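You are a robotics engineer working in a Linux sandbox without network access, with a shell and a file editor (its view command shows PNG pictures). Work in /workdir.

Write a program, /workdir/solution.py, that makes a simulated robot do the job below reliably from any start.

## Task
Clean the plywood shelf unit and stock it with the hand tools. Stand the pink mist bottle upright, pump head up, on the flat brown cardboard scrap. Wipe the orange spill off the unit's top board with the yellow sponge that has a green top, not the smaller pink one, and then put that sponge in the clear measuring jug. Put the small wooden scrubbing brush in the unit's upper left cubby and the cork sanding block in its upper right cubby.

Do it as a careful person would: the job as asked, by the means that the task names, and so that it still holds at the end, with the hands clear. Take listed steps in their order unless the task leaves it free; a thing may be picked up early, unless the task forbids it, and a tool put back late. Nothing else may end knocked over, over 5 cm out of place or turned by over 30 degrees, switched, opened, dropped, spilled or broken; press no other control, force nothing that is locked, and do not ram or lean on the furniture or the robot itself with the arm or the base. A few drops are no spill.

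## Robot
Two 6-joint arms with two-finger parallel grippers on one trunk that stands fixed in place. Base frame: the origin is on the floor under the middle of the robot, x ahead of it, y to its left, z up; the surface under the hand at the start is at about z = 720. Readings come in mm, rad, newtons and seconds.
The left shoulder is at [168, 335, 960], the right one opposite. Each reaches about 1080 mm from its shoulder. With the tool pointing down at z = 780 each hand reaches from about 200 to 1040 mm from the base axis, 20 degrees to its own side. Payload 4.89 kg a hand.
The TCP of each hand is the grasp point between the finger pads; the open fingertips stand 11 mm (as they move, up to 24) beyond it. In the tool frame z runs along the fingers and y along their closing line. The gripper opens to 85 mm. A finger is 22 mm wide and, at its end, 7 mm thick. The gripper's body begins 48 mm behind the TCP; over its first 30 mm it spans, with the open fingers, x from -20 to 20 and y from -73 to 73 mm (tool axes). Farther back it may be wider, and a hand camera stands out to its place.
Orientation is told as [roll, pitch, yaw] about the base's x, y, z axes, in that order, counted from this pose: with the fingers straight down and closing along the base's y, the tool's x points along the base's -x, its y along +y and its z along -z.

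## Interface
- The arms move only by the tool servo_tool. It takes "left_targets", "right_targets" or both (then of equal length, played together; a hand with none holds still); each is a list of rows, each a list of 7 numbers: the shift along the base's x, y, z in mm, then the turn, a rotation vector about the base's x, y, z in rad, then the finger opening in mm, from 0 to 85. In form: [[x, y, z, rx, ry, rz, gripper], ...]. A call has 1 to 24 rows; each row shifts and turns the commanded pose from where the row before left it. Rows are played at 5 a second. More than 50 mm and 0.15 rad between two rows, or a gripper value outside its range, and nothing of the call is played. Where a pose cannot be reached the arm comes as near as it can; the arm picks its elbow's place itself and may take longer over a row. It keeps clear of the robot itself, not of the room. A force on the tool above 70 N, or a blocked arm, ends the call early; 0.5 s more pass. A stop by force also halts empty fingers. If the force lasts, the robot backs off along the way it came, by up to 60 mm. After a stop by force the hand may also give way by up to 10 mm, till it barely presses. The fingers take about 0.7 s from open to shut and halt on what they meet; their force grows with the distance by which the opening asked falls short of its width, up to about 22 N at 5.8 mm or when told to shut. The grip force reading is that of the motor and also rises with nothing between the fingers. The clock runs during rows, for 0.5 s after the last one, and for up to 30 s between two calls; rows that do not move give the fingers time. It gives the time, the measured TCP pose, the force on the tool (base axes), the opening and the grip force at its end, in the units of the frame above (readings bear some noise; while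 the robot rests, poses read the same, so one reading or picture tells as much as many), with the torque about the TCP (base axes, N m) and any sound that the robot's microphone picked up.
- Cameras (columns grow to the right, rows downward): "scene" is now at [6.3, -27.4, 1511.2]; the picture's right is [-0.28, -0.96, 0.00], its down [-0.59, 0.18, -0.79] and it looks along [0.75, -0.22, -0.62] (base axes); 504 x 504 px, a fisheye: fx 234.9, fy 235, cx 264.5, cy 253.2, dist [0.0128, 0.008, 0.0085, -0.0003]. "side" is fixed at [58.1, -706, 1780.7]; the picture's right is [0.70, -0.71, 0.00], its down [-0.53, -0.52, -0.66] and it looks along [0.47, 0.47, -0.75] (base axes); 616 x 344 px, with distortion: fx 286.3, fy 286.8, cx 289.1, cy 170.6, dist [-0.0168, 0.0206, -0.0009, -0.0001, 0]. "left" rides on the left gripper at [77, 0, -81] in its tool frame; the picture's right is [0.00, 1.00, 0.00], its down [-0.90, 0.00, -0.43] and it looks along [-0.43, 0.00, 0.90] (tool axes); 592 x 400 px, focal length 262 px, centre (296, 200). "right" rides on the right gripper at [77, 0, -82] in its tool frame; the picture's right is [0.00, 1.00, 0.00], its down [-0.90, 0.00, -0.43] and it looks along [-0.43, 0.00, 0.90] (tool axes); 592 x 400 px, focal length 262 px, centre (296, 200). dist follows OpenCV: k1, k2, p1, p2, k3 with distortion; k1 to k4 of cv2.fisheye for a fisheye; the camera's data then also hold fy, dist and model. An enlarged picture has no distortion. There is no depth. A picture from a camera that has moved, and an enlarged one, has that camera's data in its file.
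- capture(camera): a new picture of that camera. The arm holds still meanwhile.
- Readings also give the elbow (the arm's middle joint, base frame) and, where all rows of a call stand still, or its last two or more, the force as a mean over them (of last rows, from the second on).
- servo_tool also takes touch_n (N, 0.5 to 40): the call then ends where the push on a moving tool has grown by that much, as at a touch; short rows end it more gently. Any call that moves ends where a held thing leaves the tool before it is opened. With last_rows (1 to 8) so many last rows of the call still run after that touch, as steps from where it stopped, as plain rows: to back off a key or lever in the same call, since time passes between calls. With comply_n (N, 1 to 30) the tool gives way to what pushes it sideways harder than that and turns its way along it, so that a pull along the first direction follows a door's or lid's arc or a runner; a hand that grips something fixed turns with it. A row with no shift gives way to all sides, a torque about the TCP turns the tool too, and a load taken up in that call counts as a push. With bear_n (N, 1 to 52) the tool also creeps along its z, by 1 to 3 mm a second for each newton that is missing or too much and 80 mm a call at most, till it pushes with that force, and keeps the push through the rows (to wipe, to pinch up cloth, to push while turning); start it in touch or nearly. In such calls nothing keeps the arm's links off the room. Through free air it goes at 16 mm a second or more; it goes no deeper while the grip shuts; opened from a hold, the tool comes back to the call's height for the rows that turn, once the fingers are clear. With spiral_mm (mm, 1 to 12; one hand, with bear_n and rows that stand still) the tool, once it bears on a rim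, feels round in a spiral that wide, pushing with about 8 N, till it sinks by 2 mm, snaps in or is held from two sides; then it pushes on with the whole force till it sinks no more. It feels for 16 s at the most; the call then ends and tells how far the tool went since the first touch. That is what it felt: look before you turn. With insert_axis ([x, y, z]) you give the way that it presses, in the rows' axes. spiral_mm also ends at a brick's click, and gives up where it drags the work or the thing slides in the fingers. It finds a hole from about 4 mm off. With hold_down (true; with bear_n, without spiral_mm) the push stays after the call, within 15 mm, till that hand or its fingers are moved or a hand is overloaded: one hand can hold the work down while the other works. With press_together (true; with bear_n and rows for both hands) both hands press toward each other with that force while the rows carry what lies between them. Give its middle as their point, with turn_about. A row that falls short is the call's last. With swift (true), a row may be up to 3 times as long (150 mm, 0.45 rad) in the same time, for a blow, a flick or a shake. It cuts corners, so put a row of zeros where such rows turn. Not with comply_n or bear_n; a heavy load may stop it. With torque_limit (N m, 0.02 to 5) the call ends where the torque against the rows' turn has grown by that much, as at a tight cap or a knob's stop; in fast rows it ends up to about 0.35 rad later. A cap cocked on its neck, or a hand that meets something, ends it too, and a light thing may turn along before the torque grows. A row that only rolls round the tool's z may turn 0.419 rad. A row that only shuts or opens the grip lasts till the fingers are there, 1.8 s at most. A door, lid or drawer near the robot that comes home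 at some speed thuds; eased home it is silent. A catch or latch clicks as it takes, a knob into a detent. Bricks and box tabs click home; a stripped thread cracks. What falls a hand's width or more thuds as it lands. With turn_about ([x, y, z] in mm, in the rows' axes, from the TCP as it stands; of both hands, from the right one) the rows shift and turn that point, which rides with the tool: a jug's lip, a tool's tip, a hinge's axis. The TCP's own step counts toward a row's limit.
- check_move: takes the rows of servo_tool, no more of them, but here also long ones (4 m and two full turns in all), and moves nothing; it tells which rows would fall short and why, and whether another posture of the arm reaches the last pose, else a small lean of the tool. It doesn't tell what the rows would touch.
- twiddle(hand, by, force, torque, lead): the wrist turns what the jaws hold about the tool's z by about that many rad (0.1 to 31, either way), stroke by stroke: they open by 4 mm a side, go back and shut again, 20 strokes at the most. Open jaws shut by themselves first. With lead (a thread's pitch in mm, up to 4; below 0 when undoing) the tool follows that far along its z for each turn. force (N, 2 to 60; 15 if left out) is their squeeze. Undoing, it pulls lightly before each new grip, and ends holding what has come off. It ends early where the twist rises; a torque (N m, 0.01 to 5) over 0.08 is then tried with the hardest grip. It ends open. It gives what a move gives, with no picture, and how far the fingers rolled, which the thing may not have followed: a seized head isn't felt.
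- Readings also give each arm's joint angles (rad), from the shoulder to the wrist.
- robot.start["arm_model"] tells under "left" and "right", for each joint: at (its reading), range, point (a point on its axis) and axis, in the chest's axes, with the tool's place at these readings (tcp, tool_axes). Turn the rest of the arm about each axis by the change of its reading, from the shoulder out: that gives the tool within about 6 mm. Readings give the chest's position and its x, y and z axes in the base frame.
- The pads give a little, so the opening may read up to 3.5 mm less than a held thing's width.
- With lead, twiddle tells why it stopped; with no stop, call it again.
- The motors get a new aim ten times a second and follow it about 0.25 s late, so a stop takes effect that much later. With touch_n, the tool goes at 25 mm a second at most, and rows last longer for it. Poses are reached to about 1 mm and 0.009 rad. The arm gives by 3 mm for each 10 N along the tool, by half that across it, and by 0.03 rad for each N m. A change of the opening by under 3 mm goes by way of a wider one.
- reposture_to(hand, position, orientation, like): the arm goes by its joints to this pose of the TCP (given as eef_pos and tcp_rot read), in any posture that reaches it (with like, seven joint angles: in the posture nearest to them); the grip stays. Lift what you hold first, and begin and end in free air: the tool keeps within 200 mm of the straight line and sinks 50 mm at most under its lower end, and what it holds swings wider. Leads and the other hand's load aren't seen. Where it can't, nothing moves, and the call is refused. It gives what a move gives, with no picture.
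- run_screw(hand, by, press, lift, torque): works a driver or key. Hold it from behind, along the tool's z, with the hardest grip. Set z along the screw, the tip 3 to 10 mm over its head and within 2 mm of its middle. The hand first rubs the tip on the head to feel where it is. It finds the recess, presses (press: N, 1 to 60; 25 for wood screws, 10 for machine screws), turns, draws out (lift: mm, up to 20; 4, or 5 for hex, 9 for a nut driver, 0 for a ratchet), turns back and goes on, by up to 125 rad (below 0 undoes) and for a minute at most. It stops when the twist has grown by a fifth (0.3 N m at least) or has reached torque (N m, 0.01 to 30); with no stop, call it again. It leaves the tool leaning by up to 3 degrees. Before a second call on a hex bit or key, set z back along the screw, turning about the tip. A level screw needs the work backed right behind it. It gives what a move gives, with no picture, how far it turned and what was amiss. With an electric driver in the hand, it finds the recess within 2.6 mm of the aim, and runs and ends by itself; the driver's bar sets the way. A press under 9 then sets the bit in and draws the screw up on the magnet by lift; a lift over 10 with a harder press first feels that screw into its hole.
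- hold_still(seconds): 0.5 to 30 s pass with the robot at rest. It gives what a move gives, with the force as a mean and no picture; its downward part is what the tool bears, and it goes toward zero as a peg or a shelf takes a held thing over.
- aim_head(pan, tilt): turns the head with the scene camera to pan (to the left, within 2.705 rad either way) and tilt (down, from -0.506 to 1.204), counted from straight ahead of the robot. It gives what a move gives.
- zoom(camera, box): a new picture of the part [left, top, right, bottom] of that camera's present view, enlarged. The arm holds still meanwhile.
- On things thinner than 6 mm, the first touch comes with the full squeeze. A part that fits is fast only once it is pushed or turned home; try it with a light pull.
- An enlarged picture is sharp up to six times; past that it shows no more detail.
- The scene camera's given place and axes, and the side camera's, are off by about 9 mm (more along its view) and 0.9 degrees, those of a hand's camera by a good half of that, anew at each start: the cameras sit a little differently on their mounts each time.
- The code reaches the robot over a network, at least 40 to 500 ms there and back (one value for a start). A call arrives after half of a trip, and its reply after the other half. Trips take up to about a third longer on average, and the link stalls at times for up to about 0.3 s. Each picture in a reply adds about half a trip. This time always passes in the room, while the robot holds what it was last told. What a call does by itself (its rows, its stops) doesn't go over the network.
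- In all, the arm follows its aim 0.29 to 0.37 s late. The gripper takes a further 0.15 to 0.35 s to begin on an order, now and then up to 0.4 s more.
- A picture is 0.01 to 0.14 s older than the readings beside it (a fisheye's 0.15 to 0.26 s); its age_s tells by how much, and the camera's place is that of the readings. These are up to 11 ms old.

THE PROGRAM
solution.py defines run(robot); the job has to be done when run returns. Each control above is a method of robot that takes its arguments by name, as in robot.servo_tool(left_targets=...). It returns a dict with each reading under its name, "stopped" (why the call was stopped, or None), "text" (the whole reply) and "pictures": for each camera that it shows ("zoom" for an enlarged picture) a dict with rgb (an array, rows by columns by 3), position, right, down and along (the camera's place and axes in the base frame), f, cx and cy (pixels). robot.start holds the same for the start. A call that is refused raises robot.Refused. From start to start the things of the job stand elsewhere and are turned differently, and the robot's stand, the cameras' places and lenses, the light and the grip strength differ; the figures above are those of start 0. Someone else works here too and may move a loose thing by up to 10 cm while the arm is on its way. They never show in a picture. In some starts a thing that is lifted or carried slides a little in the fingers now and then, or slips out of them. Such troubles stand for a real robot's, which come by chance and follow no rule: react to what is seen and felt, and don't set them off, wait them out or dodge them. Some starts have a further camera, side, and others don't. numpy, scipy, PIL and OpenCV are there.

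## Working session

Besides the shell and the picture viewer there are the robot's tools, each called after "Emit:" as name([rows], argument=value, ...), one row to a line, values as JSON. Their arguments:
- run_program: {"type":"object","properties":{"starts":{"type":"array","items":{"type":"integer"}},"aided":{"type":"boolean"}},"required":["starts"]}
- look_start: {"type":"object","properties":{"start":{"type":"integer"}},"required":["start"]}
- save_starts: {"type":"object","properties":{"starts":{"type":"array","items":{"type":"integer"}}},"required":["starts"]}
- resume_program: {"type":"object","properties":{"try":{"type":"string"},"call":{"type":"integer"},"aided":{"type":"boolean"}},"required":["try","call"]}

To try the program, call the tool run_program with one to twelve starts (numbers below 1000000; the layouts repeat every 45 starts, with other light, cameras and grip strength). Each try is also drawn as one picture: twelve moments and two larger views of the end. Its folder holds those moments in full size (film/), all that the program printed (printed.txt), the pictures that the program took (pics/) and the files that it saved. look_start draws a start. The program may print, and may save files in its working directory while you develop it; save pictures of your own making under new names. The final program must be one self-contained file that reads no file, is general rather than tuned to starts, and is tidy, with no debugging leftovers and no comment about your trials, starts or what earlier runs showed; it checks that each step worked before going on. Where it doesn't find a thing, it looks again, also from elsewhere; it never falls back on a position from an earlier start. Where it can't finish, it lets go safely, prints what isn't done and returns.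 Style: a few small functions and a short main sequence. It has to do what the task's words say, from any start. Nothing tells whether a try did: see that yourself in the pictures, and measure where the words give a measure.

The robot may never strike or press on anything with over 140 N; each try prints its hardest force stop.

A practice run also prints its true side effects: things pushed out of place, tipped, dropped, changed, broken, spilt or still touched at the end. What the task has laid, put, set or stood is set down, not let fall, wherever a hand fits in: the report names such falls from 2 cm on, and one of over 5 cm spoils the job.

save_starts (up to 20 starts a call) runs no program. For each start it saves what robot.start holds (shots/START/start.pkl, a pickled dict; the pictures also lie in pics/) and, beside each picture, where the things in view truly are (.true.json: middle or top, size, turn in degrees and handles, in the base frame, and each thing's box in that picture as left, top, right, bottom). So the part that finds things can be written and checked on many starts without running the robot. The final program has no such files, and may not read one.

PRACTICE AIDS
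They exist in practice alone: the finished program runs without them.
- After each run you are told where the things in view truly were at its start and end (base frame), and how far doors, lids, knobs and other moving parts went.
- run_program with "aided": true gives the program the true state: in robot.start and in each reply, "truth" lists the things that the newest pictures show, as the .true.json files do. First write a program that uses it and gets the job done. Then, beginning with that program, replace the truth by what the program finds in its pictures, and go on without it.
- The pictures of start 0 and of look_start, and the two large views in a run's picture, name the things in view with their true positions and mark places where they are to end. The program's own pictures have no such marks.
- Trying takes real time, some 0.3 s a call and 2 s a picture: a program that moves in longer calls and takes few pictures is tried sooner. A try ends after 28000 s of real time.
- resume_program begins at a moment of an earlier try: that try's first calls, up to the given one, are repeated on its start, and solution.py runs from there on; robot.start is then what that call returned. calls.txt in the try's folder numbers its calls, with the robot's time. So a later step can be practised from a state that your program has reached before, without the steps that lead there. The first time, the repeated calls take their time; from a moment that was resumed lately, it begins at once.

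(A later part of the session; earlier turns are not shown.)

```bash
cd /workdir && wc -l parts/*.py && cat parts/40_arm.py parts/80_moves.py
```

```text
   75 parts/00_head.py
   63 parts/10_view.py
  111 parts/20_unit.py
   65 parts/30_things.py
  111 parts/35_finding.py
  194 parts/40_arm.py
  185 parts/50_cell.py
  150 parts/60_seeing.py
  142 parts/70_plans.py
  186 parts/80_moves.py
  153 parts/90_job.py
 1435 total
# ---------------------------------------------------------------- the arms

UPPER_ARM, FOREARM, WRIST_ASIDE, WRIST_AHEAD, TOOL = 425.0, 392.0, 134.0, 100.0, 242.0
FINGERS_DOWN = np.diag([-1.0, 1.0, -1.0])
CAMERA, GAZE = np.array([77.0, 0.0, -81.0]), np.array([-0.26, 0.0, 0.966])
GAZES_PAST = [np.array([-0.1, y, 0.83]) for y in (0.55, -0.55)]  # the camera's lines of sight beside a held thing
REST = np.array([-0.1, -0.22, 0.8, 0.58, np.pi / 2, 0.0])
TRUNK = [(Pose.flat(0, 0, 1200, 0), np.array([55, 55, 400])), (Pose.flat(0, 0, 755, 0), np.array([160, 560, 45]))]


def tool_axes(heading, lean, camera_over=True):
    """Fingers that lean from straight down toward a heading and close on a level line."""
    return turn(Z * heading) @ turn(-Y * lean) @ turn(Z * np.pi * camera_over) @ FINGERS_DOWN


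def fingertip(opening):
    """How far the fingertips stand beyond the TCP."""
    return np.sqrt(57.5 ** 2 - (opening / 2 - 5.7) ** 2) - 33


@lru_cache
def hand_balls(opening):
    """Balls (x, y, z, radius) that fill the gripper and its camera, in the tool frame."""
    half, tip = opening / 2, fingertip(opening)
    knuckle = (half + 25.5, tip - 51)
    links = [((half + 4, tip - 4), (half + 4, tip - 32), 7.5, 4), ((half + 8.5, tip - 11), (half + 9, tip - 38), 5, 5),
             ((half + 10, tip - 40), knuckle, 7, 6.5), (knuckle, (62, -80), 7, 7),
             ((half + 7.5, tip - 44), (13, -77), 13, 6.5), ((8, -62), (48, -82), 2, 13)]
    balls = [(x, side * y, z, radius) for start, end, wide, radius in links
             for y, z in np.linspace(start, end, 5) for x in (-wide, wide) for side in (-1, 1)]
    balls += [(0, 0, z, 40) for z in (-112, -135, -160, -190)] + [(55, 0, -110, 12)]
    balls += [(x, y, z, 17) for y in (-7, 7) for x, z in ((-42, -90), (-42, -105), (81.5, -92))]
    return np.array(balls, float)


def filling(name):
    """Balls that fill a thing, in its frame."""
    radius = min(SIZES[name]) / 2
    return grid(*[np.linspace(radius - size / 2, size / 2 - radius, int(size / radius) - 1) for size in SIZES[name]], [radius])


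def laden(name, grip):
    """Balls that fill the hand and a thing that it holds."""
    return np.vstack([hand_balls(wide_for(name, grip)), placed(grip.inverse(), filling(name))])


def width_in(name, grip):
    return round(np.abs(grip.axes[:, 1]) @ SIZES[name])


def wide_for(name, grip):
    return min(85, width_in(name, grip) + 18)


def gaps(balls, boxes):
    """Each ball's distance from the nearest of the boxes (pose, half size); below zero inside one."""
    middles, axes, halves = map(np.array, zip(*[(pose.at, pose.axes, half) for pose, half in boxes]))
    beyond = np.abs((balls[:, :3] - middles[:, None]) @ axes) - halves[:, None]
    apart = np.sqrt((np.maximum(beyond, 0) ** 2).sum(-1)) + np.minimum(beyond.max(-1), 0)
    return apart.min(0) - balls[:, 3]


def ball_gap(some, others):
    apart = np.linalg.norm(some[:, None, :3] - others[:, :3], axis=-1)
    return (apart - some[:, None, 3] - others[:, 3]).min()


def placed(pose, balls):
    return np.column_stack([pose.place(balls[:, :3]), balls[:, 3]])


class Arm:
    """One arm: its kinematics, its latest readings and its plain moves."""

    def __init__(self, robot, name):
        model = robot.start["arm_model"][name]
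        self.robot, self.name, self.side = robot, name, 1 if name == "right" else -1
        self.base = np.add(model["point"][0], robot.start["chest position"])
        self.limits = np.delete(model["range"], 2, 0) + [0.03, -0.03]
        self.grip, self.held, self.trail = 85.0, None, []
        self.foot = np.array([[*(self.base - Z * drop), 80] for drop in (0, 90)])
        tool, links = self.frames(REST)
        self.resting_balls = np.vstack([links, self.foot, [[*tool.place([0, 0, z]), 90] for z in (-40, -130)]])
        self.note(robot.start)

    def note(self, reply):
        axes = Rotation.from_euler("xyz", reply[self.name + "_tcp_rot"]).as_matrix() @ FINGERS_DOWN
        self.pose = Pose(np.array(reply[self.name + "_eef_pos"]), axes)
        self.joints = np.delete(reply[self.name + "_joint angles"], 2)
        self.opening, self.force = reply[self.name + "_opening"], np.array(reply[self.name + "_ft_force"])
        self.squeeze = reply[self.name + "_grip_force"]
        return reply

    def frames(self, joints):
        """The tool's pose and the balls that fill the arm's links."""
        pan, shoulder, elbow, nod, tip, roll = joints
        ahead = level(self.side * pan)
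        left = np.array([-ahead[1], ahead[0], 0.0])

        def tilted(angle):
            return np.cos(angle) * Z + np.sin(angle) * ahead

        inward, link = self.side * left, tilted(shoulder + elbow - nod + np.pi / 2)
        bend = self.base + UPPER_ARM * tilted(shoulder)
        end = bend + FOREARM * tilted(shoulder + elbow)
        wrist = end + WRIST_ASIDE * inward + WRIST_AHEAD * link
        z = inward * np.cos(tip) - tilted(shoulder + elbow - nod) * np.sin(tip)
        x = -link * np.cos(roll) - np.cross(z, link) * np.sin(self.side * roll)
        balls = np.array([(*(a + (b - a) * step / (count - 1)), radius) for a, b, count, radius in (
            (self.base + 138 * inward, bend + 138 * inward, 5, 62), (bend, end, 7, 48), (end, end + 134 * inward, 3, 48),
            (wrist - 125 * link, wrist, 3, 45), (wrist, wrist - 20 * z, 2, 45)) for step in range(count)])
        return Pose(wrist + TOOL * z, np.column_stack([x, np.cross(z, x), z])), balls

    def solve(self, pose):
        """The joint angles for a tool pose, elbow up, or None."""
        x, _, z = pose.axes.T
        wrist = pose.at - TOOL * z - self.base
        far = np.hypot(*wrist[:2])
        if far < WRIST_ASIDE + 60:
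            return None
        heading = bearing(wrist) - self.side * np.arcsin(WRIST_ASIDE / far)
        ahead, slope = level(heading), np.arctan2(-z @ level(heading), -z[2])
        link = np.cos(slope) * ahead - np.sin(slope) * Z
        out, up = (wrist - WRIST_AHEAD * link) @ ahead, wrist[2] - WRIST_AHEAD * link[2]
        cosine = (out ** 2 + up ** 2 - UPPER_ARM ** 2 - FOREARM ** 2) / (2 * UPPER_ARM * FOREARM)
        if abs(cosine) > 0.975:
            return None
        elbow = np.arccos(cosine)
        shoulder = np.arctan2(out, up) - np.arctan2(FOREARM * np.sin(elbow), UPPER_ARM + FOREARM * cosine)
        joints = np.array([self.side * heading, shoulder, elbow, shoulder + elbow - slope,
                           np.arccos(self.side * z @ level(heading + np.pi / 2)),
                           self.side * np.arctan2(-x @ np.cross(z, link), -x @ link)])
        inside = np.all((joints > self.limits[:, 0]) & (joints < self.limits[:, 1])) and np.sin(joints[4]) > 0.3
        return joints if inside else None

    def rows(self, poses):
        return {self.name + "_targets": [[*map(float, [*(b.at - a.at), *turn_vector(b.axes @ a.axes.T)]), float(self.grip)]
                                         for a, b in zip([self.pose] + poses, poses)]}

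    def play(self, poses, **options):
        """Lead the tool through the poses, a row each; tells why it stopped early, if it did."""
        while poses:
            poses = between(self.pose, poses[0], 48) + poses[1:]
            reply = self.note(self.robot.servo_tool(**self.rows(poses[:24]), **options))
            if reply["stopped"] or "out of reach" in reply["text"]:
                return reply["stopped"] or "out of reach"
            poses = poses[24:]
        return None

    def line(self, *goals, step=25, rest=1, **options):
        """Go straight from goal to goal."""
        poses = [self.pose]
        for goal in goals:
            poses += between(poses[-1], goal, step)
        self.trail += [self.pose, *goals[:-1]]
        return self.play(poses[1:] + poses[-1:] * rest, **options)

    def poses_on(self, route, step):
        """The rows' poses along a route of joint angles, easing in and out of every call."""
        fine = np.vstack([np.linspace(a, b, 40) for a, b in zip([self.joints] + route, route)])
        poses = [self.frames(joints)[0] for joints in fine]
        run = np.cumsum([0] + [rows_needed(a, b, step) for a, b in zip(poses, poses[1:])])
        calls, left = divmod(int(run[-1]) + 1, 21)
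        steps = np.concatenate([[0.3, 0.7, *[1] * max(count - 2, 0), 0.7, 0.3, 0] for count in [21] * calls + [left]])
        marks = np.interp(np.cumsum(steps) / steps.sum() * run[-1], run, np.arange(len(fine)))
        return [self.frames([np.interp(m, np.arange(len(fine)), c) for c in fine.T])[0] for m in marks]

    def can_follow(self, poses):
        some = poses[::-1][::len(poses) // 24 + 1][::-1]
        try:
            return "fall short" not in self.robot.check_move(**self.rows(some))["text"]
        except self.robot.Refused:
            return True

    def balls(self):
        """Balls that fill the hand and what it holds."""
        return hand_balls(85) if self.held is None else laden(*self.held)

    def feels_something(self):
        return self.squeeze > 4 and self.opening > 4

        self.grip = opening
        self.play([self.pose] * 5)


def rows_needed(a, b, step):
    return max(np.linalg.norm(b.at - a.at) / step, np.linalg.norm(turn_vector(b.axes @ a.axes.T)) / (step * 0.003))


def between(a, b, step):
    """Poses on the straight way from a to b, without a."""
    count, rotation = int(rows_needed(a, b, step)) + 1, turn_vector(b.axes @ a.axes.T)
    return [Pose(a.at + (b.at - a.at) * t, turn(rotation * t) @ a.axes) for t in np.arange(1, count + 1) / count]
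# ---------------------------------------------------------------- picking up and setting down

def must(stopped, doing):
    if stopped:
        raise Trouble(f"{doing}: {stopped}")


def check_hold(arm):
    if not arm.feels_something():
        raise Trouble(f"the {arm.held[0]} has left the fingers")


def withdraw(arm):
    """Go back the way that the hand came since it left free air."""
    trail = arm.trail[::-1]
    if trail:
        arm.line(*trail)
    arm.trail = []


def sighted(cell, name, arm, grip, face, tolerance):
    """The thing's face as the hand's camera now sees it; None unless it's close to the given one, with room to grasp it."""
    if look_again(cell, name, cell.look(arm.name)) > tolerance:
        return None
    face = min(faces(name, cell.things[name]), key=lambda other: apart(face, other))
    return face if room_to_grasp(cell, name, arm, grip, face) > 2 else None


def reach(cell, name, arm, grip, face):
    """Bring the open fingers around a thing, looking at it on the way in; False if it lies otherwise than planned.

    Where the look from close by fails but the thing is then seen in the same place as before, it goes on without.
    """
    cell.travel(arm, way_in(name, face, grip)[0])
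    arm.set_grip(wide_for(name, grip))
    for wary in (True, False):
        face = sighted(cell, name, arm, grip, face, 25 if wary else 6)
        if face is None:
            return False
        must(arm.line(way_in(name, face, grip)[1], touch_n=10), f"reaching for the {name}")
        closer = sighted(cell, name, arm, grip, face, 12) if wary else face
        if closer:
            must(arm.line(closer.then(grip), touch_n=10), f"reaching for the {name}")
            return True
        withdraw(arm)
        cell.things[name] = face


def grasp(cell, name, arm, grip, face):
    if not reach(cell, name, arm, grip, face):
        return False
    del cell.things[name]
    arm.set_grip(round(SOFT.get(name, 0) * width_in(name, grip)))
    if not arm.feels_something() or name not in SOFT and abs(arm.opening - width_in(name, grip)) > 7:
        arm.set_grip(wide_for(name, grip))
        raise Trouble(f"the fingers didn't close on the {name} as planned")
    arm.held = name, grip
    return True


def lift(arm):
    """Raise what was just grasped and take it out to free air."""
    must(arm.line(arm.pose.moved(Z * 10), *arm.trail[::-1], step=15), f"lifting the {arm.held[0]}")
    arm.trail = []
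    check_hold(arm)


def carry(cell, arm, ways, target=None):
    """Take the held thing to the start of one of the ways to its place, and see that the way and its target still hold."""
    name, grip = arm.held
    for _ in range(4):
        search(cell, *filter(None, [target]))
        way = way_for(cell, name, arm, grip, ways(cell, arm))
        if way is None:
            raise Trouble(f"there is no clear way for the {name}")
        cell.travel(arm, way[0].then(grip))
        check_hold(arm)
        view = cell.look(arm.name)
        observe(cell, view, but=target)
        if (target is None or look_again(cell, target, view) < 4) and way_for(cell, name, arm, grip, [way]):
            return [pose.then(grip) for pose in way]
    raise Trouble(f"the place for the {name} wasn't seen to stay as it is")


def touch_down(arm, force, by=35):
    """Lower the tool slowly till it pushes on something; tells whether it does."""
    return bool(arm.play(between(arm.pose, arm.pose.moved(-Z * by), 1.5), touch_n=force))


def let_go(cell, arm):
    (name, grip), arm.held = arm.held, None
    pose = arm.pose.then(grip.inverse())
    cell.things[name] = Pose(np.array([*pose.at[:2], level_under(name, pose) + height_of(name, pose.axes) / 2]), pose.axes)
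    if np.abs(pose.axes[2]).max() < 0.9:
        cell.lose(name, pose)
    arm.set_grip(wide_for(name, grip))


def set_down(cell, arm, way):
    must(arm.line(*way[1:], touch_n=10), f"bringing the {arm.held[0]} to its place")
    arm.trail.append(way[-1])
    touches = touch_down(arm, 4)
    check_hold(arm)
    if not touches and arm.held[0] not in SOFT:
        raise Trouble(f"the {arm.held[0]} met nothing to rest on")
    let_go(cell, arm)
    withdraw(arm)


def lay_aside(cell, arm, holds):
    set_down(cell, arm, carry(cell, arm, lambda *_: ways_aside(cell, *arm.held, holds)))


def holds_for(cell, name, ways, next_ways):
    """The holds (arm, grip) that can take a thing along one of the ways; first those that can go on with the next."""
    holds = [(arm, grip) for grip in GRIPS[name] for arm in cell.arms_for(ways(cell, cell.arms[0])[0][-1].at)
             if way_for(cell, name, arm, grip, ways(cell, arm))]
    if not holds:
        raise Trouble(f"no arm can bring the {name} to its place")
    return sorted(holds, key=lambda hold: bool(next_ways) and not way_for(cell, name, *hold, next_ways(cell, hold[0])))


def grasp_to_move(cell, name, holds):
    """Any grasp with which a thing can be taken to a bare spot, where there is room for one of the holds."""
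    pose, both = cell.things[name], [False, True]
    if lies_flat(name, pose) or stands(pose):
        rolls, grips = [FLAT], grips_on(name, [0], [0, 0.3, 0.6], both) + GRIPS[name]
    else:
        rolls, grips = ROLLS[1:], grips_on(name, [24, 32], [0.87, 1.05, 0.6, 0.35], both, ROLLS[1:])
    grips += grips_on(name, [0, 18, 32], [0, 0.25, 0.55, 0.87], both, rolls, clear=9)
    return grasp_for(cell, name, pose, (
        (arm, grip) for grip in grips for arm in (holds[0][0], cell.other(holds[0][0]))
        if grasp_for(cell, name, pose, [(arm, grip)], 3)
        and way_for(cell, name, arm, grip, islice(ways_aside(cell, name, grip, holds), 100))), 3)


def drag_clear(cell, name):
    """Draw a thing that no hand can get around toward the open table, under the fingertips."""
    pose = inspect(cell, name)
    plan = level_under(name, pose) == TABLE and way_to_drag(cell, name)
    if not plan:
        raise Trouble(f"no hand has room to take the {name}")
    arm, (above, start, end, away) = plan
    cell.travel(arm, above)
    arm.set_grip(15)
    must(arm.line(start, touch_n=10), f"reaching for the {name}")
    if touch_down(arm, 4, by=22):
        pressed = arm.pose.moved(-Z * 3)
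        arm.line(pressed, pressed.moved(end.at - start.at), step=6)
        arm.trail = [away]
    cell.lose(name, arm.pose)
    withdraw(arm)


def fetch(cell, name, ways, next_ways=None):
    """Get a thing into a hand that can take it along one of the ways, and return that arm.

    Where no such hand has room to grasp it, it's taken some other way and laid down elsewhere first.
    """
    for _ in range(10):
        holds, holder = holds_for(cell, name, ways, next_ways), cell.holder()
        if any(arm is holder and grip is holder.held[1] for arm, grip in holds):
            return holder
        if holder:
            lay_aside(cell, holder, holds)
            continue
        search(cell, name)
        plan = grasp_for(cell, name, cell.things[name], holds, 8) or grasp_to_move(cell, name, holds)
        if plan is None:
            drag_clear(cell, name)
        elif grasp(cell, name, *plan):
            lift(plan[0])
    raise Trouble(f"the {name} couldn't be picked up")


def recover(cell):
    """Bring the hands back to free air, and lay down what they still hold."""
    for arm in cell.arms:
        arm.play([arm.pose] * 3)
        if arm.held and not arm.feels_something():
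            (name, grip), arm.held = arm.held, None
            cell.lose(name, arm.pose)
            arm.set_grip(wide_for(name, grip))
        withdraw(arm)
        if arm.held:
            lay_aside(cell, arm, [(arm, GRIPS[arm.held[0]][0])])
```

```bash
cd /workdir && cat parts/00_head.py parts/10_view.py parts/20_unit.py parts/30_things.py parts/35_finding.py
```

```text
"""Clean the plywood shelf unit and stock it with the hand tools.

Lengths are in mm, angles in rad, places in the robot's base frame unless a frame is named.
"""
from collections import namedtuple
from contextlib import suppress
from copy import copy
from functools import lru_cache, partial
from itertools import islice, product

import cv2
import numpy as np
from scipy.optimize import least_squares, minimize
from scipy.spatial.transform import Rotation

X, Y, Z = np.eye(3)
TABLE = 720.0


class Trouble(Exception):
    """A step could not be done."""


# ---------------------------------------------------------------- geometry

def turn(vector):
    return cv2.Rodrigues(np.asarray(vector, float))[0]


def turn_vector(axes):
    return Rotation.from_matrix(axes).as_rotvec()


def level(heading):
    return np.array([np.cos(heading), np.sin(heading), 0.0])


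def bearing(vector):
    return np.arctan2(vector[1], vector[0])


def wrapped(angle, period=2 * np.pi):
    return (angle + period / 2) % period - period / 2


def grid(*values):
    """All combinations of the given values, one to a row."""
    return np.stack(np.meshgrid(*values, indexing="ij"), -1).reshape(-1, len(values)).astype(float)


class Pose(namedtuple("Pose", "at axes")):
    """A frame: its origin, and its axes as columns."""

    @classmethod
    def flat(cls, x, y, z, heading):
        return cls(np.array([x, y, z], float), turn(Z * heading))

    @property
    def heading(self):
        return bearing(self.axes[:, 0])

    def place(self, points):
        return np.asarray(points, float) @ self.axes.T + self.at

    def local(self, points):
        return (np.asarray(points, float) - self.at) @ self.axes

    def moved(self, shift):
        return Pose(self.at + shift, self.axes)

    def then(self, other):
        return Pose(self.place(other.at), self.axes @ other.axes)

    def inverse(self):
        return Pose(-self.at @ self.axes, self.axes.T)
# ---------------------------------------------------------------- pictures

# A pixel's tones: how pale it is, how much more red than green, and how much more green than blue.
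# They are taken on a logarithmic scale, stretched toward white, where cameras wash colours out.
TONES = np.float32([[1 / 3, 1, 0], [1 / 3, -1, 1], [1 / 3, 0, -1]])


class View:
    """A picture with its camera. `mount` is the camera's shift and turn from where it is said to be."""

    def __init__(self, picture, mount):
        self.picture, self.mount = picture, mount
        self.rgb = picture["rgb"].astype(np.float32)
        self.grey = self.rgb.mean(2)
        smooth = blurred(self.rgb, 0.8)
        self.tones = np.log((smooth + 12) / (340 - smooth)) @ TONES
        axes = np.column_stack([picture[k] for k in ("right", "down", "along")])
        self.given = Pose(np.array(picture["position"], float), axes)

    @property
    def pose(self):
        return self.given.then(Pose(self.mount[:3], turn(self.mount[3:])))

    def project(self, points):
        x, y, z = np.moveaxis(self.pose.local(points), -1, 0)
        lens = self.picture
        if lens.get("model") == "fisheye":
            off = np.hypot(x, y) + 1e-9
            angle = np.arctan2(off, z)
            scale = angle * np.polyval([*lens["dist"][::-1], 1], angle ** 2) / off
        else:
            scale = 1 / np.maximum(z, 1e-3)
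        return np.stack([lens["cx"] - 0.5 + lens["f"] * x * scale,
                         lens["cy"] - 0.5 + lens.get("fy", lens["f"]) * y * scale], -1)

    def hide(self, balls):
        """Blank the tones of the pixels that these balls cover."""
        depths = self.pose.local(balls[:, :3])[:, 2]
        for pixel, depth, radius in zip(self.project(balls[:, :3]), depths, balls[:, 3]):
            if depth > 30:
                size = int(self.picture["f"] * (radius + 4) / depth)
                cv2.circle(self.tones, (int(pixel[0]), int(pixel[1])), size, (np.nan,) * 3, -1)

    def without(self, shapes):
        """A copy in which the tones are blanked within the outline of each set of points."""
        view = copy(self)
        view.tones = self.tones.copy()
        for points in shapes:
            if self.pose.local(points)[:, 2].min() > 30:
                cv2.fillConvexPoly(view.tones, cv2.convexHull(self.project(points).astype(np.int32)), (np.nan,) * 3)
        return view


def sample(image, pixels, outside=0.0):
    """The image's values at an array of pixels of any shape."""
    flat = np.clip(pixels, -9, 9999).reshape(-1, 2).astype(np.float32)
    padded = np.pad(flat, ((0, 1024 - len(flat) % 1024), (0, 0))).reshape(-1, 1024, 2)
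    values = cv2.remap(image, padded, None, cv2.INTER_LINEAR, borderValue=(outside,) * 4)
    return values.reshape(-1, *image.shape[2:])[:len(flat)].reshape(pixels.shape[:-1] + image.shape[2:])


def blurred(image, sigma):
    return cv2.GaussianBlur(image, (0, 0), sigma)
# ---------------------------------------------------------------- the shelf unit
# Its frame lies under the middle of its front: x into the unit, y to the left, z as in the base frame.

INNER, OUTER, DEPTH, DIVIDER = 194.0, 212.0, 285.0, (-13.5, 4.5)
SHELF, CEILING, BOARD, CROWN = 949.0, 1110.0, 1117.0, 1182.0
CUBBIES = {"left": (DIVIDER[1], INNER), "right": (-INNER, DIVIDER[0])}
# What the hand keeps clear of. Surfaces that things lie on count as lower than they are, so that it may come near.
SUNK = 7.0
UNIT_BOXES = [
    ((0, -OUTER, TABLE), (DEPTH, OUTER, SHELF - SUNK)),
    ((0, INNER, TABLE), (DEPTH, OUTER, CROWN)),
    ((0, -OUTER, TABLE), (DEPTH, -INNER, CROWN)),
    ((DEPTH - 8, -OUTER, TABLE), (DEPTH, OUTER, CROWN)),
    ((0, DIVIDER[0], SHELF), (DEPTH, DIVIDER[1], CEILING)),
    ((0, -INNER, CEILING), (DEPTH, INNER, BOARD - SUNK)),
    ((0, INNER - 18, CEILING - 23), (DEPTH, INNER, CEILING)),
    ((0, -INNER, CEILING - 23), (DEPTH, 18 - INNER, CEILING)),
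    ((-25, -INNER, TABLE), (0, 40, TABLE + 70)),
]
# Edges of the pale plywood against something darker: the two ends, and the way to the pale side.
UNIT_EDGES = [
    ((0, OUTER, 760), (0, OUTER, 1168), -Y), ((0, INNER, 990), (0, INNER, 1080), Y),
    ((0, INNER, 1128), (0, INNER, 1168), Y), ((0, 38, 760), (0, 38, 920), Y),
    ((0, DIVIDER[0], 957), (0, DIVIDER[0], 1102), Y), ((0, DIVIDER[1], 957), (0, DIVIDER[1], 1102), -Y),
    ((0, 12, SHELF), (0, 115, SHELF), -Z), ((0, -186, SHELF), (0, -21, SHELF), -Z),
    ((0, -186, 929), (0, 29, 929), Z), ((0, 25, BOARD), (0, 140, BOARD), -Z),
    ((0, 12, CEILING), (0, 168, CEILING), Z), ((0, -168, CEILING), (0, -21, CEILING), Z),
    ((0, 40, TABLE), (0, 204, TABLE), Z), ((281, -170, 1174), (281, 170, 1174), -Z),
    ((15, OUTER, 1175), (270, OUTER, 1175), -Y), ((15, -OUTER, CROWN), (270, -OUTER, CROWN), Y),
]


def unit_pattern():
    """Points in and around the unit, and how pale each should look."""
    parts = [(grid([0], [70, 120, 170], [770, 830, 890]), 1.0),
             (grid([0], [203], np.linspace(780, 1160, 6)), 1.0),
             (grid([0], np.linspace(-170, 170, 7), [939]), 1.0),
             (grid([0], [-4.5], [990, 1030, 1070]), 1.0),
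             (grid([60, 200], [-130, 0, 130], [BOARD]), 0.5),
             (grid([60, 140], [-100, 70], [SHELF]), 0.5),
             (grid([0], [-100, -30], [900]), 0.2),
             (grid([0], [-245, 245], np.linspace(760, 1100, 5)), 0.0),
             (grid([-60], np.linspace(-180, 180, 5), [TABLE]), 0.0),
             (grid([DEPTH], [-130, 0, 130], [CROWN + 35]), 0.0)]
    return np.vstack([p for p, _ in parts]), np.concatenate([[v] * len(p) for p, v in parts])


def match_unit(view):
    """The place of the unit that best explains the pale wood in a wide picture, and how well."""
    points, pale = unit_pattern()
    pale = (pale - pale.mean()) / np.linalg.norm(pale - pale.mean())
    wood = np.sqrt(view.grey) * np.clip(1.5 + 15 * (view.rgb[..., 0] - view.rgb[..., 2]) / (view.grey + 9), 0, 1)

    def best(places, sigma):
        cos, sin = np.cos(places[:, 2:]), np.sin(places[:, 2:])
        x = places[:, :1] + cos * points[:, 0] - sin * points[:, 1]
        y = places[:, 1:2] + sin * points[:, 0] + cos * points[:, 1]
        seen = sample(blurred(wood, sigma), view.project(np.stack([x, y, 0 * x + points[:, 2]], -1)))
        seen -= seen.mean(1, keepdims=True)
        fit = seen @ pale / (np.linalg.norm(seen, axis=1) + 3)
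        return places[fit.argmax()], fit.max()

    far, way, skew = grid(np.arange(600, 1400, 25), np.arange(-1.5, 1.5, 0.025), np.arange(-0.8, 0.81, 0.16)).T
    place, fit = best(np.column_stack([far * np.cos(way), far * np.sin(way), way + skew]), 2.5)
    for step, sigma in ((8, 1.2), (3, 0.7)):
        steps = np.arange(-5, 6) * step
        place, fit = best(place + grid(steps, steps, steps / 200), sigma)
    return place, fit


def edge_marks(view, unit, reach):
    """The unit's edges in a view, sought within `reach` mm: model points, their pixels, and the edges' normals."""
    points, along, pale = [], [], []
    for a, b, side in UNIT_EDGES:
        if a[0] == 0 or view.pose.at[2] > CROWN + 60:
            count = int(np.linalg.norm(np.subtract(b, a)) / 10)
            points += list(np.linspace(a, b, count))
            along += [np.subtract(b, a) / count / 10] * count
            pale += [side] * count
    points = np.array(points)
    pixels, ahead, aside = (view.project(unit.place(points + shift)) for shift in (0, along, pale))
    ahead, aside = ahead - pixels, aside - pixels
    normals = ahead[:, ::-1] * [1, -1] / (np.linalg.norm(ahead, axis=1, keepdims=True) + 1e-9)
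    normals *= np.sign(np.sum(normals * aside, 1, keepdims=True))
    per_mm = view.picture["f"] / np.linalg.norm(unit.place(points) - view.pose.at, axis=1)
    shifts = np.maximum(reach * per_mm, 2.0)[:, None] * np.linspace(-1, 1, 41)
    rays = pixels[:, None] + shifts[..., None] * normals[:, None]
    grey = blurred(view.grey, 0.7)
    rise = sample(grey, rays + 0.7 * normals[:, None], np.nan) - sample(grey, rays - 0.7 * normals[:, None], np.nan)
    peak = np.nan_to_num(rise).argmax(1)
    good = np.isfinite(rise).all(1) & (peak % 40 > 0) & (np.nan_to_num(rise).max(1) > 10)
    return points[good], rays[np.arange(len(peak)), peak][good], normals[good]


def fit_unit(views, place, mounts):
    """Fit the unit's place and the cameras' mounts (changed in place) to the unit's edges in all views."""
    spread = np.array([6, 6, 6, 0.012, 0.012, 0.012])

    def misses(values):
        for mount, value in zip(mounts, values[3:].reshape(-1, 6)):
            mount[:] = value * spread
        unit = Pose.flat(values[0], values[1], 0, values[2] / 200)
        return np.concatenate([np.sum((view.project(unit.place(points)) - pixels) * normals, 1)
                               for view, (points, pixels, normals) in zip(views, marks)] + [values[3:] * 0.8])

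    values = np.concatenate([place * [1, 1, 200], *[mount / spread for mount in mounts]])
    for reach, slack in ((16, 3), (9, 1.5), (5, 1), (3, 0.7)):
        marks = [edge_marks(view, Pose.flat(values[0], values[1], 0, values[2] / 200), reach) for view in views]
        values = least_squares(misses, values, loss="soft_l1", f_scale=slack, max_nfev=15).x
    agreeing = np.abs(misses(values)[:-6 * len(mounts)][-len(marks[-1][0]):]) < 1.5
    return values[:3] / [1, 1, 200], int(agreeing.sum())
# ---------------------------------------------------------------- the loose things
# A thing's frame lies in its middle, x along it. The bottle's x points to its foot, the jug's to its handle.

SIZES = {"bottle": (101, 35, 35), "block": (110, 62, 30), "brush": (95, 36, 34), "sponge": (94, 65, 32),
         "cardboard": (110, 70, 4), "jug": (120, 120, 145)}
SOFT = {"sponge": 0.34}  # to what share of their width the fingers squeeze things that give
PARTS = {name: [((0, 0, 0), size)] for name, size in SIZES.items()}
PARTS["bottle"] += [((-71, 0, 0), (41, 24, 24))]
PARTS["jug"] = [((14, 0, 0), (173, 30, 145)), ((0, 0, 0), (120, 85, 145)), ((0, 0, 0), (85, 120, 145))]
FLAT, ON_SIDE, _, _ = ROLLS = [turn(X * k * np.pi / 2) for k in range(4)]
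ON_END, LEANING = turn(Y * np.pi / 2), turn(Y * 0.92)
ATTITUDES = {"bottle": (FLAT, ON_END), "brush": (FLAT, ON_SIDE),
             "sponge": (FLAT, ON_END, ON_SIDE), "block": (FLAT, ON_SIDE, ON_END)}
HALF_TURNS = [FLAT] + [turn(axis * np.pi) for axis in (Z, X, Y)]
SYMMETRIES = {"bottle": ROLLS, "brush": HALF_TURNS[:2], "sponge": HALF_TURNS, "block": HALF_TURNS}


def slab(length, width, corner, heights):
    """Points around a rectangle with round corners, at each of the heights."""
    angles = (np.arange(24) + 0.5) * np.pi / 12
    ways = np.column_stack([np.cos(angles), np.sin(angles)])
    rim = np.sign(ways) * [length / 2 - corner, width / 2 - corner] + ways * corner
    return np.vstack([np.column_stack([rim, np.full(24, z)]) for z in heights])


# The shape of what shows in a thing's colour; of the brush that's its wooden back.
SHAPES = {"bottle": slab(35, 35, 4, [-49.5, 49.5]) @ ON_END.T, "block": slab(110, 62, 3, [-14.5, 14.5]),
          "brush": slab(94, 35, 11, [-2, 16]), "sponge": slab(94, 65, 7, [-15.5, 15.5]),
          "cardboard": slab(110, 70, 0.5, [-2, 2]),
          "jug": np.vstack([slab(120, 120, 60, [72.5]), slab(96, 96, 48, [-70])])}
BRISTLES = slab(78, 25, 4, [-16, -2])
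# How the tones of each stuff differ from those of what lies around it.
STUFFS = {"nothing": (0, 0, 0), "pink": (0.3, 0.1, -0.27), "tan": (1.2, 0.2, 0.36), "green": (0.9, -0.59, 0.28),
          "yellow": (1.3, -0.02, 0.85), "brown": (0.6, -0.01, 0.15), "haze": (0.75, -0.11, -0.09),
          "sunlit tan": (2.3, 0.05, 0.22)}
MADE_OF = {"bottle": ["pink"], "block": ["tan", "sunlit tan"], "brush": ["tan", "sunlit tan"],
           "sponge": ["green", "yellow"], "cardboard": ["brown"], "jug": ["haze"]}
LOOKALIKES = {"block", "brush", "cardboard"}


def stands(pose):
    return abs(pose.axes[2, 0]) > 0.7


def height_of(name, axes):
    return np.abs(axes[2]) @ SIZES[name]


def level_under(name, pose):
    """The height of what a thing at this pose rests on."""
    return min((TABLE, SHELF, BOARD), key=lambda z: abs(pose.at[2] - height_of(name, pose.axes) / 2 - z))


def faces(name, pose):
    """The poses in which a thing looks the same."""
    return [Pose(pose.at, pose.axes @ axes) for axes in SYMMETRIES[name]]


def lies_flat(name, pose):
    return any(face.axes[2, 2] > 0.9 for face in faces(name, pose))


def apart(a, b):
    """How far the ends of a thing are from each other in two poses."""
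    return np.linalg.norm(a.at - b.at) + 45 * np.linalg.norm(turn_vector(b.axes @ a.axes.T))
# ---------------------------------------------------------------- finding things in a picture

def tinted(view, name):
    """The picture as one weighted sum of its tones, which is about 1 higher on the thing than around it."""
    spread = np.array([0.35, 0.07, 0.07])
    return view.tones @ np.float32(np.linalg.pinv([STUFFS[stuff] / spread for stuff in MADE_OF[name]]).sum(1) / spread)


def resembles(name, steps):
    """Whether steps in tone are more like those of the thing's stuff than like any other."""
    misfits = np.linalg.norm((steps[..., None, :] - np.array(list(STUFFS.values()))) / [0.7, 0.06, 0.075], axis=-1)
    return np.isin(list(STUFFS), MADE_OF[name] + ["sunlit tan"] * (name in LOOKALIKES))[misfits.argmin(-1)]


def outline(view, shape, pose):
    """Points of a shape spread evenly along its outline in a view, their pixels, and the outward normals there."""
    pixels = view.project(pose.place(shape))
    ring = cv2.convexHull(pixels.astype(np.float32), returnPoints=False)[:, 0]
    ring = np.append(ring, ring[0])
    sides = np.diff(pixels[ring], axis=0)
    run = np.append(0, np.cumsum(np.linalg.norm(sides, axis=1)))
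    marks = (np.arange(60) + 0.5) / 60 * run[-1]
    points = np.column_stack([np.interp(marks, run, column) for column in shape[ring].T])
    normals = sides[np.searchsorted(run, marks) - 1][:, ::-1] * [1, -1]
    return points, view.project(pose.place(points)), normals / (np.linalg.norm(normals, axis=1, keepdims=True) + 1e-9)


def steps_across(image, pixels, normals):
    return sample(image, pixels - 2.2 * normals, np.nan) - sample(image, pixels + 2.2 * normals, np.nan)


def fit_outline(view, image, shape, pose, reaches, trust=0.0):
    """Shift and turn a shape on its level till its outline lies on the image's edges; `trust` holds it back."""
    def shifted(values):
        return Pose(pose.at + [values[0], values[1], 0], turn(Z * values[2] / 45) @ pose.axes)

    per_mm, slides = view.picture["f"] / np.linalg.norm(pose.at - view.pose.at), np.linspace(-1, 1, 33)
    moved = np.zeros(3)
    for reach in reaches:
        points, pixels, normals = outline(view, shape, pose)
        shifts = slides * max(reach * per_mm, 2.5)
        steps = np.nan_to_num(steps_across(image, pixels[:, None] + shifts[:, None] * normals[:, None], normals[:, None]))
        peaks = (steps >= np.roll(steps, 1, 1)) & (steps >= np.roll(steps, -1, 1)) & (np.abs(slides) < 1)
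        merits = peaks * (np.minimum(steps, 0.7) - 0.15 * np.abs(slides))
        misses, merit = shifts[merits.argmax(1)], np.maximum(merits.max(1), 0)
        slopes = np.column_stack([np.sum((view.project(shifted(unit).place(points)) - pixels) * normals, 1)
                                  for unit in np.eye(3)])
        values = np.zeros(3)
        for slack in (1, 0.5, 0.25, 0.25):
            weighted = slopes.T * merit / (1 + ((misses - slopes @ values) / (slack * shifts[-1])) ** 2)
            values = np.linalg.solve(weighted @ slopes + (0.05 * per_mm ** 2 + trust) * np.eye(3),
                                     weighted @ misses - trust * moved)
        pose, moved = shifted(values), moved + values
    return pose


def agreement(view, image, name, pose):
    """How well a thing's outline shows in a view, and how well its stuff does, each from 0 to 1."""
    _, pixels, normals = outline(view, SHAPES[name], pose)
    steps, around = steps_across(image, pixels, normals), sample(view.tones, pixels + 4 * normals, np.nan)
    seen = np.isfinite(steps + around[:, 0])
    if seen.mean() < 0.4 or view.pose.local(pose.at)[2] < 60:
        return 0.0, 0.0
    inside = sample(view.tones, pixels.mean(0) + np.multiply.outer([0.3, 0.55, 0.8], pixels[seen] - pixels.mean(0)), np.nan)
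    filled = resembles(name, inside - np.median(around[seen], axis=0)).mean()
    return np.clip(steps[seen] / 0.5, 0, 1).mean() * min(1, seen.mean() + 0.1), min(1, filled / 0.6)


def covered(view, points):
    """The mask of the pixels within the points' outline."""
    corners = cv2.convexHull(np.round(view.project(points) * 8).astype(np.int32))
    return cv2.fillConvexPoly(np.zeros(view.grey.shape, np.uint8), corners, 1, shift=3) > 0


def rolled(view, pose):
    """The brush's pose, rolled so that its wooden back and its white bristles are where the view shows them."""
    near = covered(view, pose.place(slab(130, 80, 40, [-17, 17]))) & np.isfinite(view.tones[..., 0])
    pale, redder, yellower = (view.tones[near] - np.median(view.tones[near], axis=0)).T
    wood = np.clip((redder + yellower) / np.percentile(redder + yellower, 96) * 3.3 - 1.1, 0, 1)
    white = np.clip(pale / 0.5, 0, 1) * (1 - wood)

    def merit(pose):
        back, bristles = (covered(view, pose.place(shape))[near] for shape in (SHAPES["brush"], BRISTLES))
        back &= ~(bristles & (pose.local(view.pose.at)[2] < 0))
        bristles &= ~back
        shown = white[bristles].sum() / (bristles.sum() + 0.2 * back.sum() + 1)
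        return wood[back].sum() / np.maximum(wood, back).sum() + 0.8 * max(shown - 0.25, 0) + 0.12 * lies_flat("brush", pose)

    image = tinted(view, "brush")
    other = max((fit_outline(view, image, SHAPES["brush"], Pose(pose.at, pose.axes @ roll), (20, 12, 6, 3))
                 for roll in ROLLS[1:]), key=merit)
    return other if merit(other) > merit(pose) + 0.04 else pose


def likely_places(view, name, attitude, spots):
    """Of the spots, those over which the view shows a patch of about the thing's size and stuff."""
    places = spots + Z * height_of(name, attitude) / 2
    places = places[np.isfinite(sample(view.tones, view.project(places), np.nan)[:, 0])]
    if not len(places):
        return
    ring = np.array([level(angle) for angle in np.arange(12) * np.pi / 6])
    spans = np.sort(np.abs(attitude[:2]) @ SIZES[name])
    inner, outer = (sample(view.tones, view.project(places[:, None] + ring * radius), np.nan)
                    for radius in (0.3 * spans[0], 0.6 * spans[1] + 15))
    around = np.nan_to_num(np.ma.median(np.ma.masked_invalid(outer), axis=1).filled(0))[:, None]
    contrast = resembles(name, inner - around).mean(1) - 0.5 * resembles(name, outer - around).mean(1)
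    for _ in range(8):
        if contrast.max() > 0.4:
            near = np.linalg.norm(places - places[contrast.argmax()], axis=1) < 45
            yield places[near & (contrast > 0.8 * contrast.max())].mean(0)
            contrast[near] = 0
```

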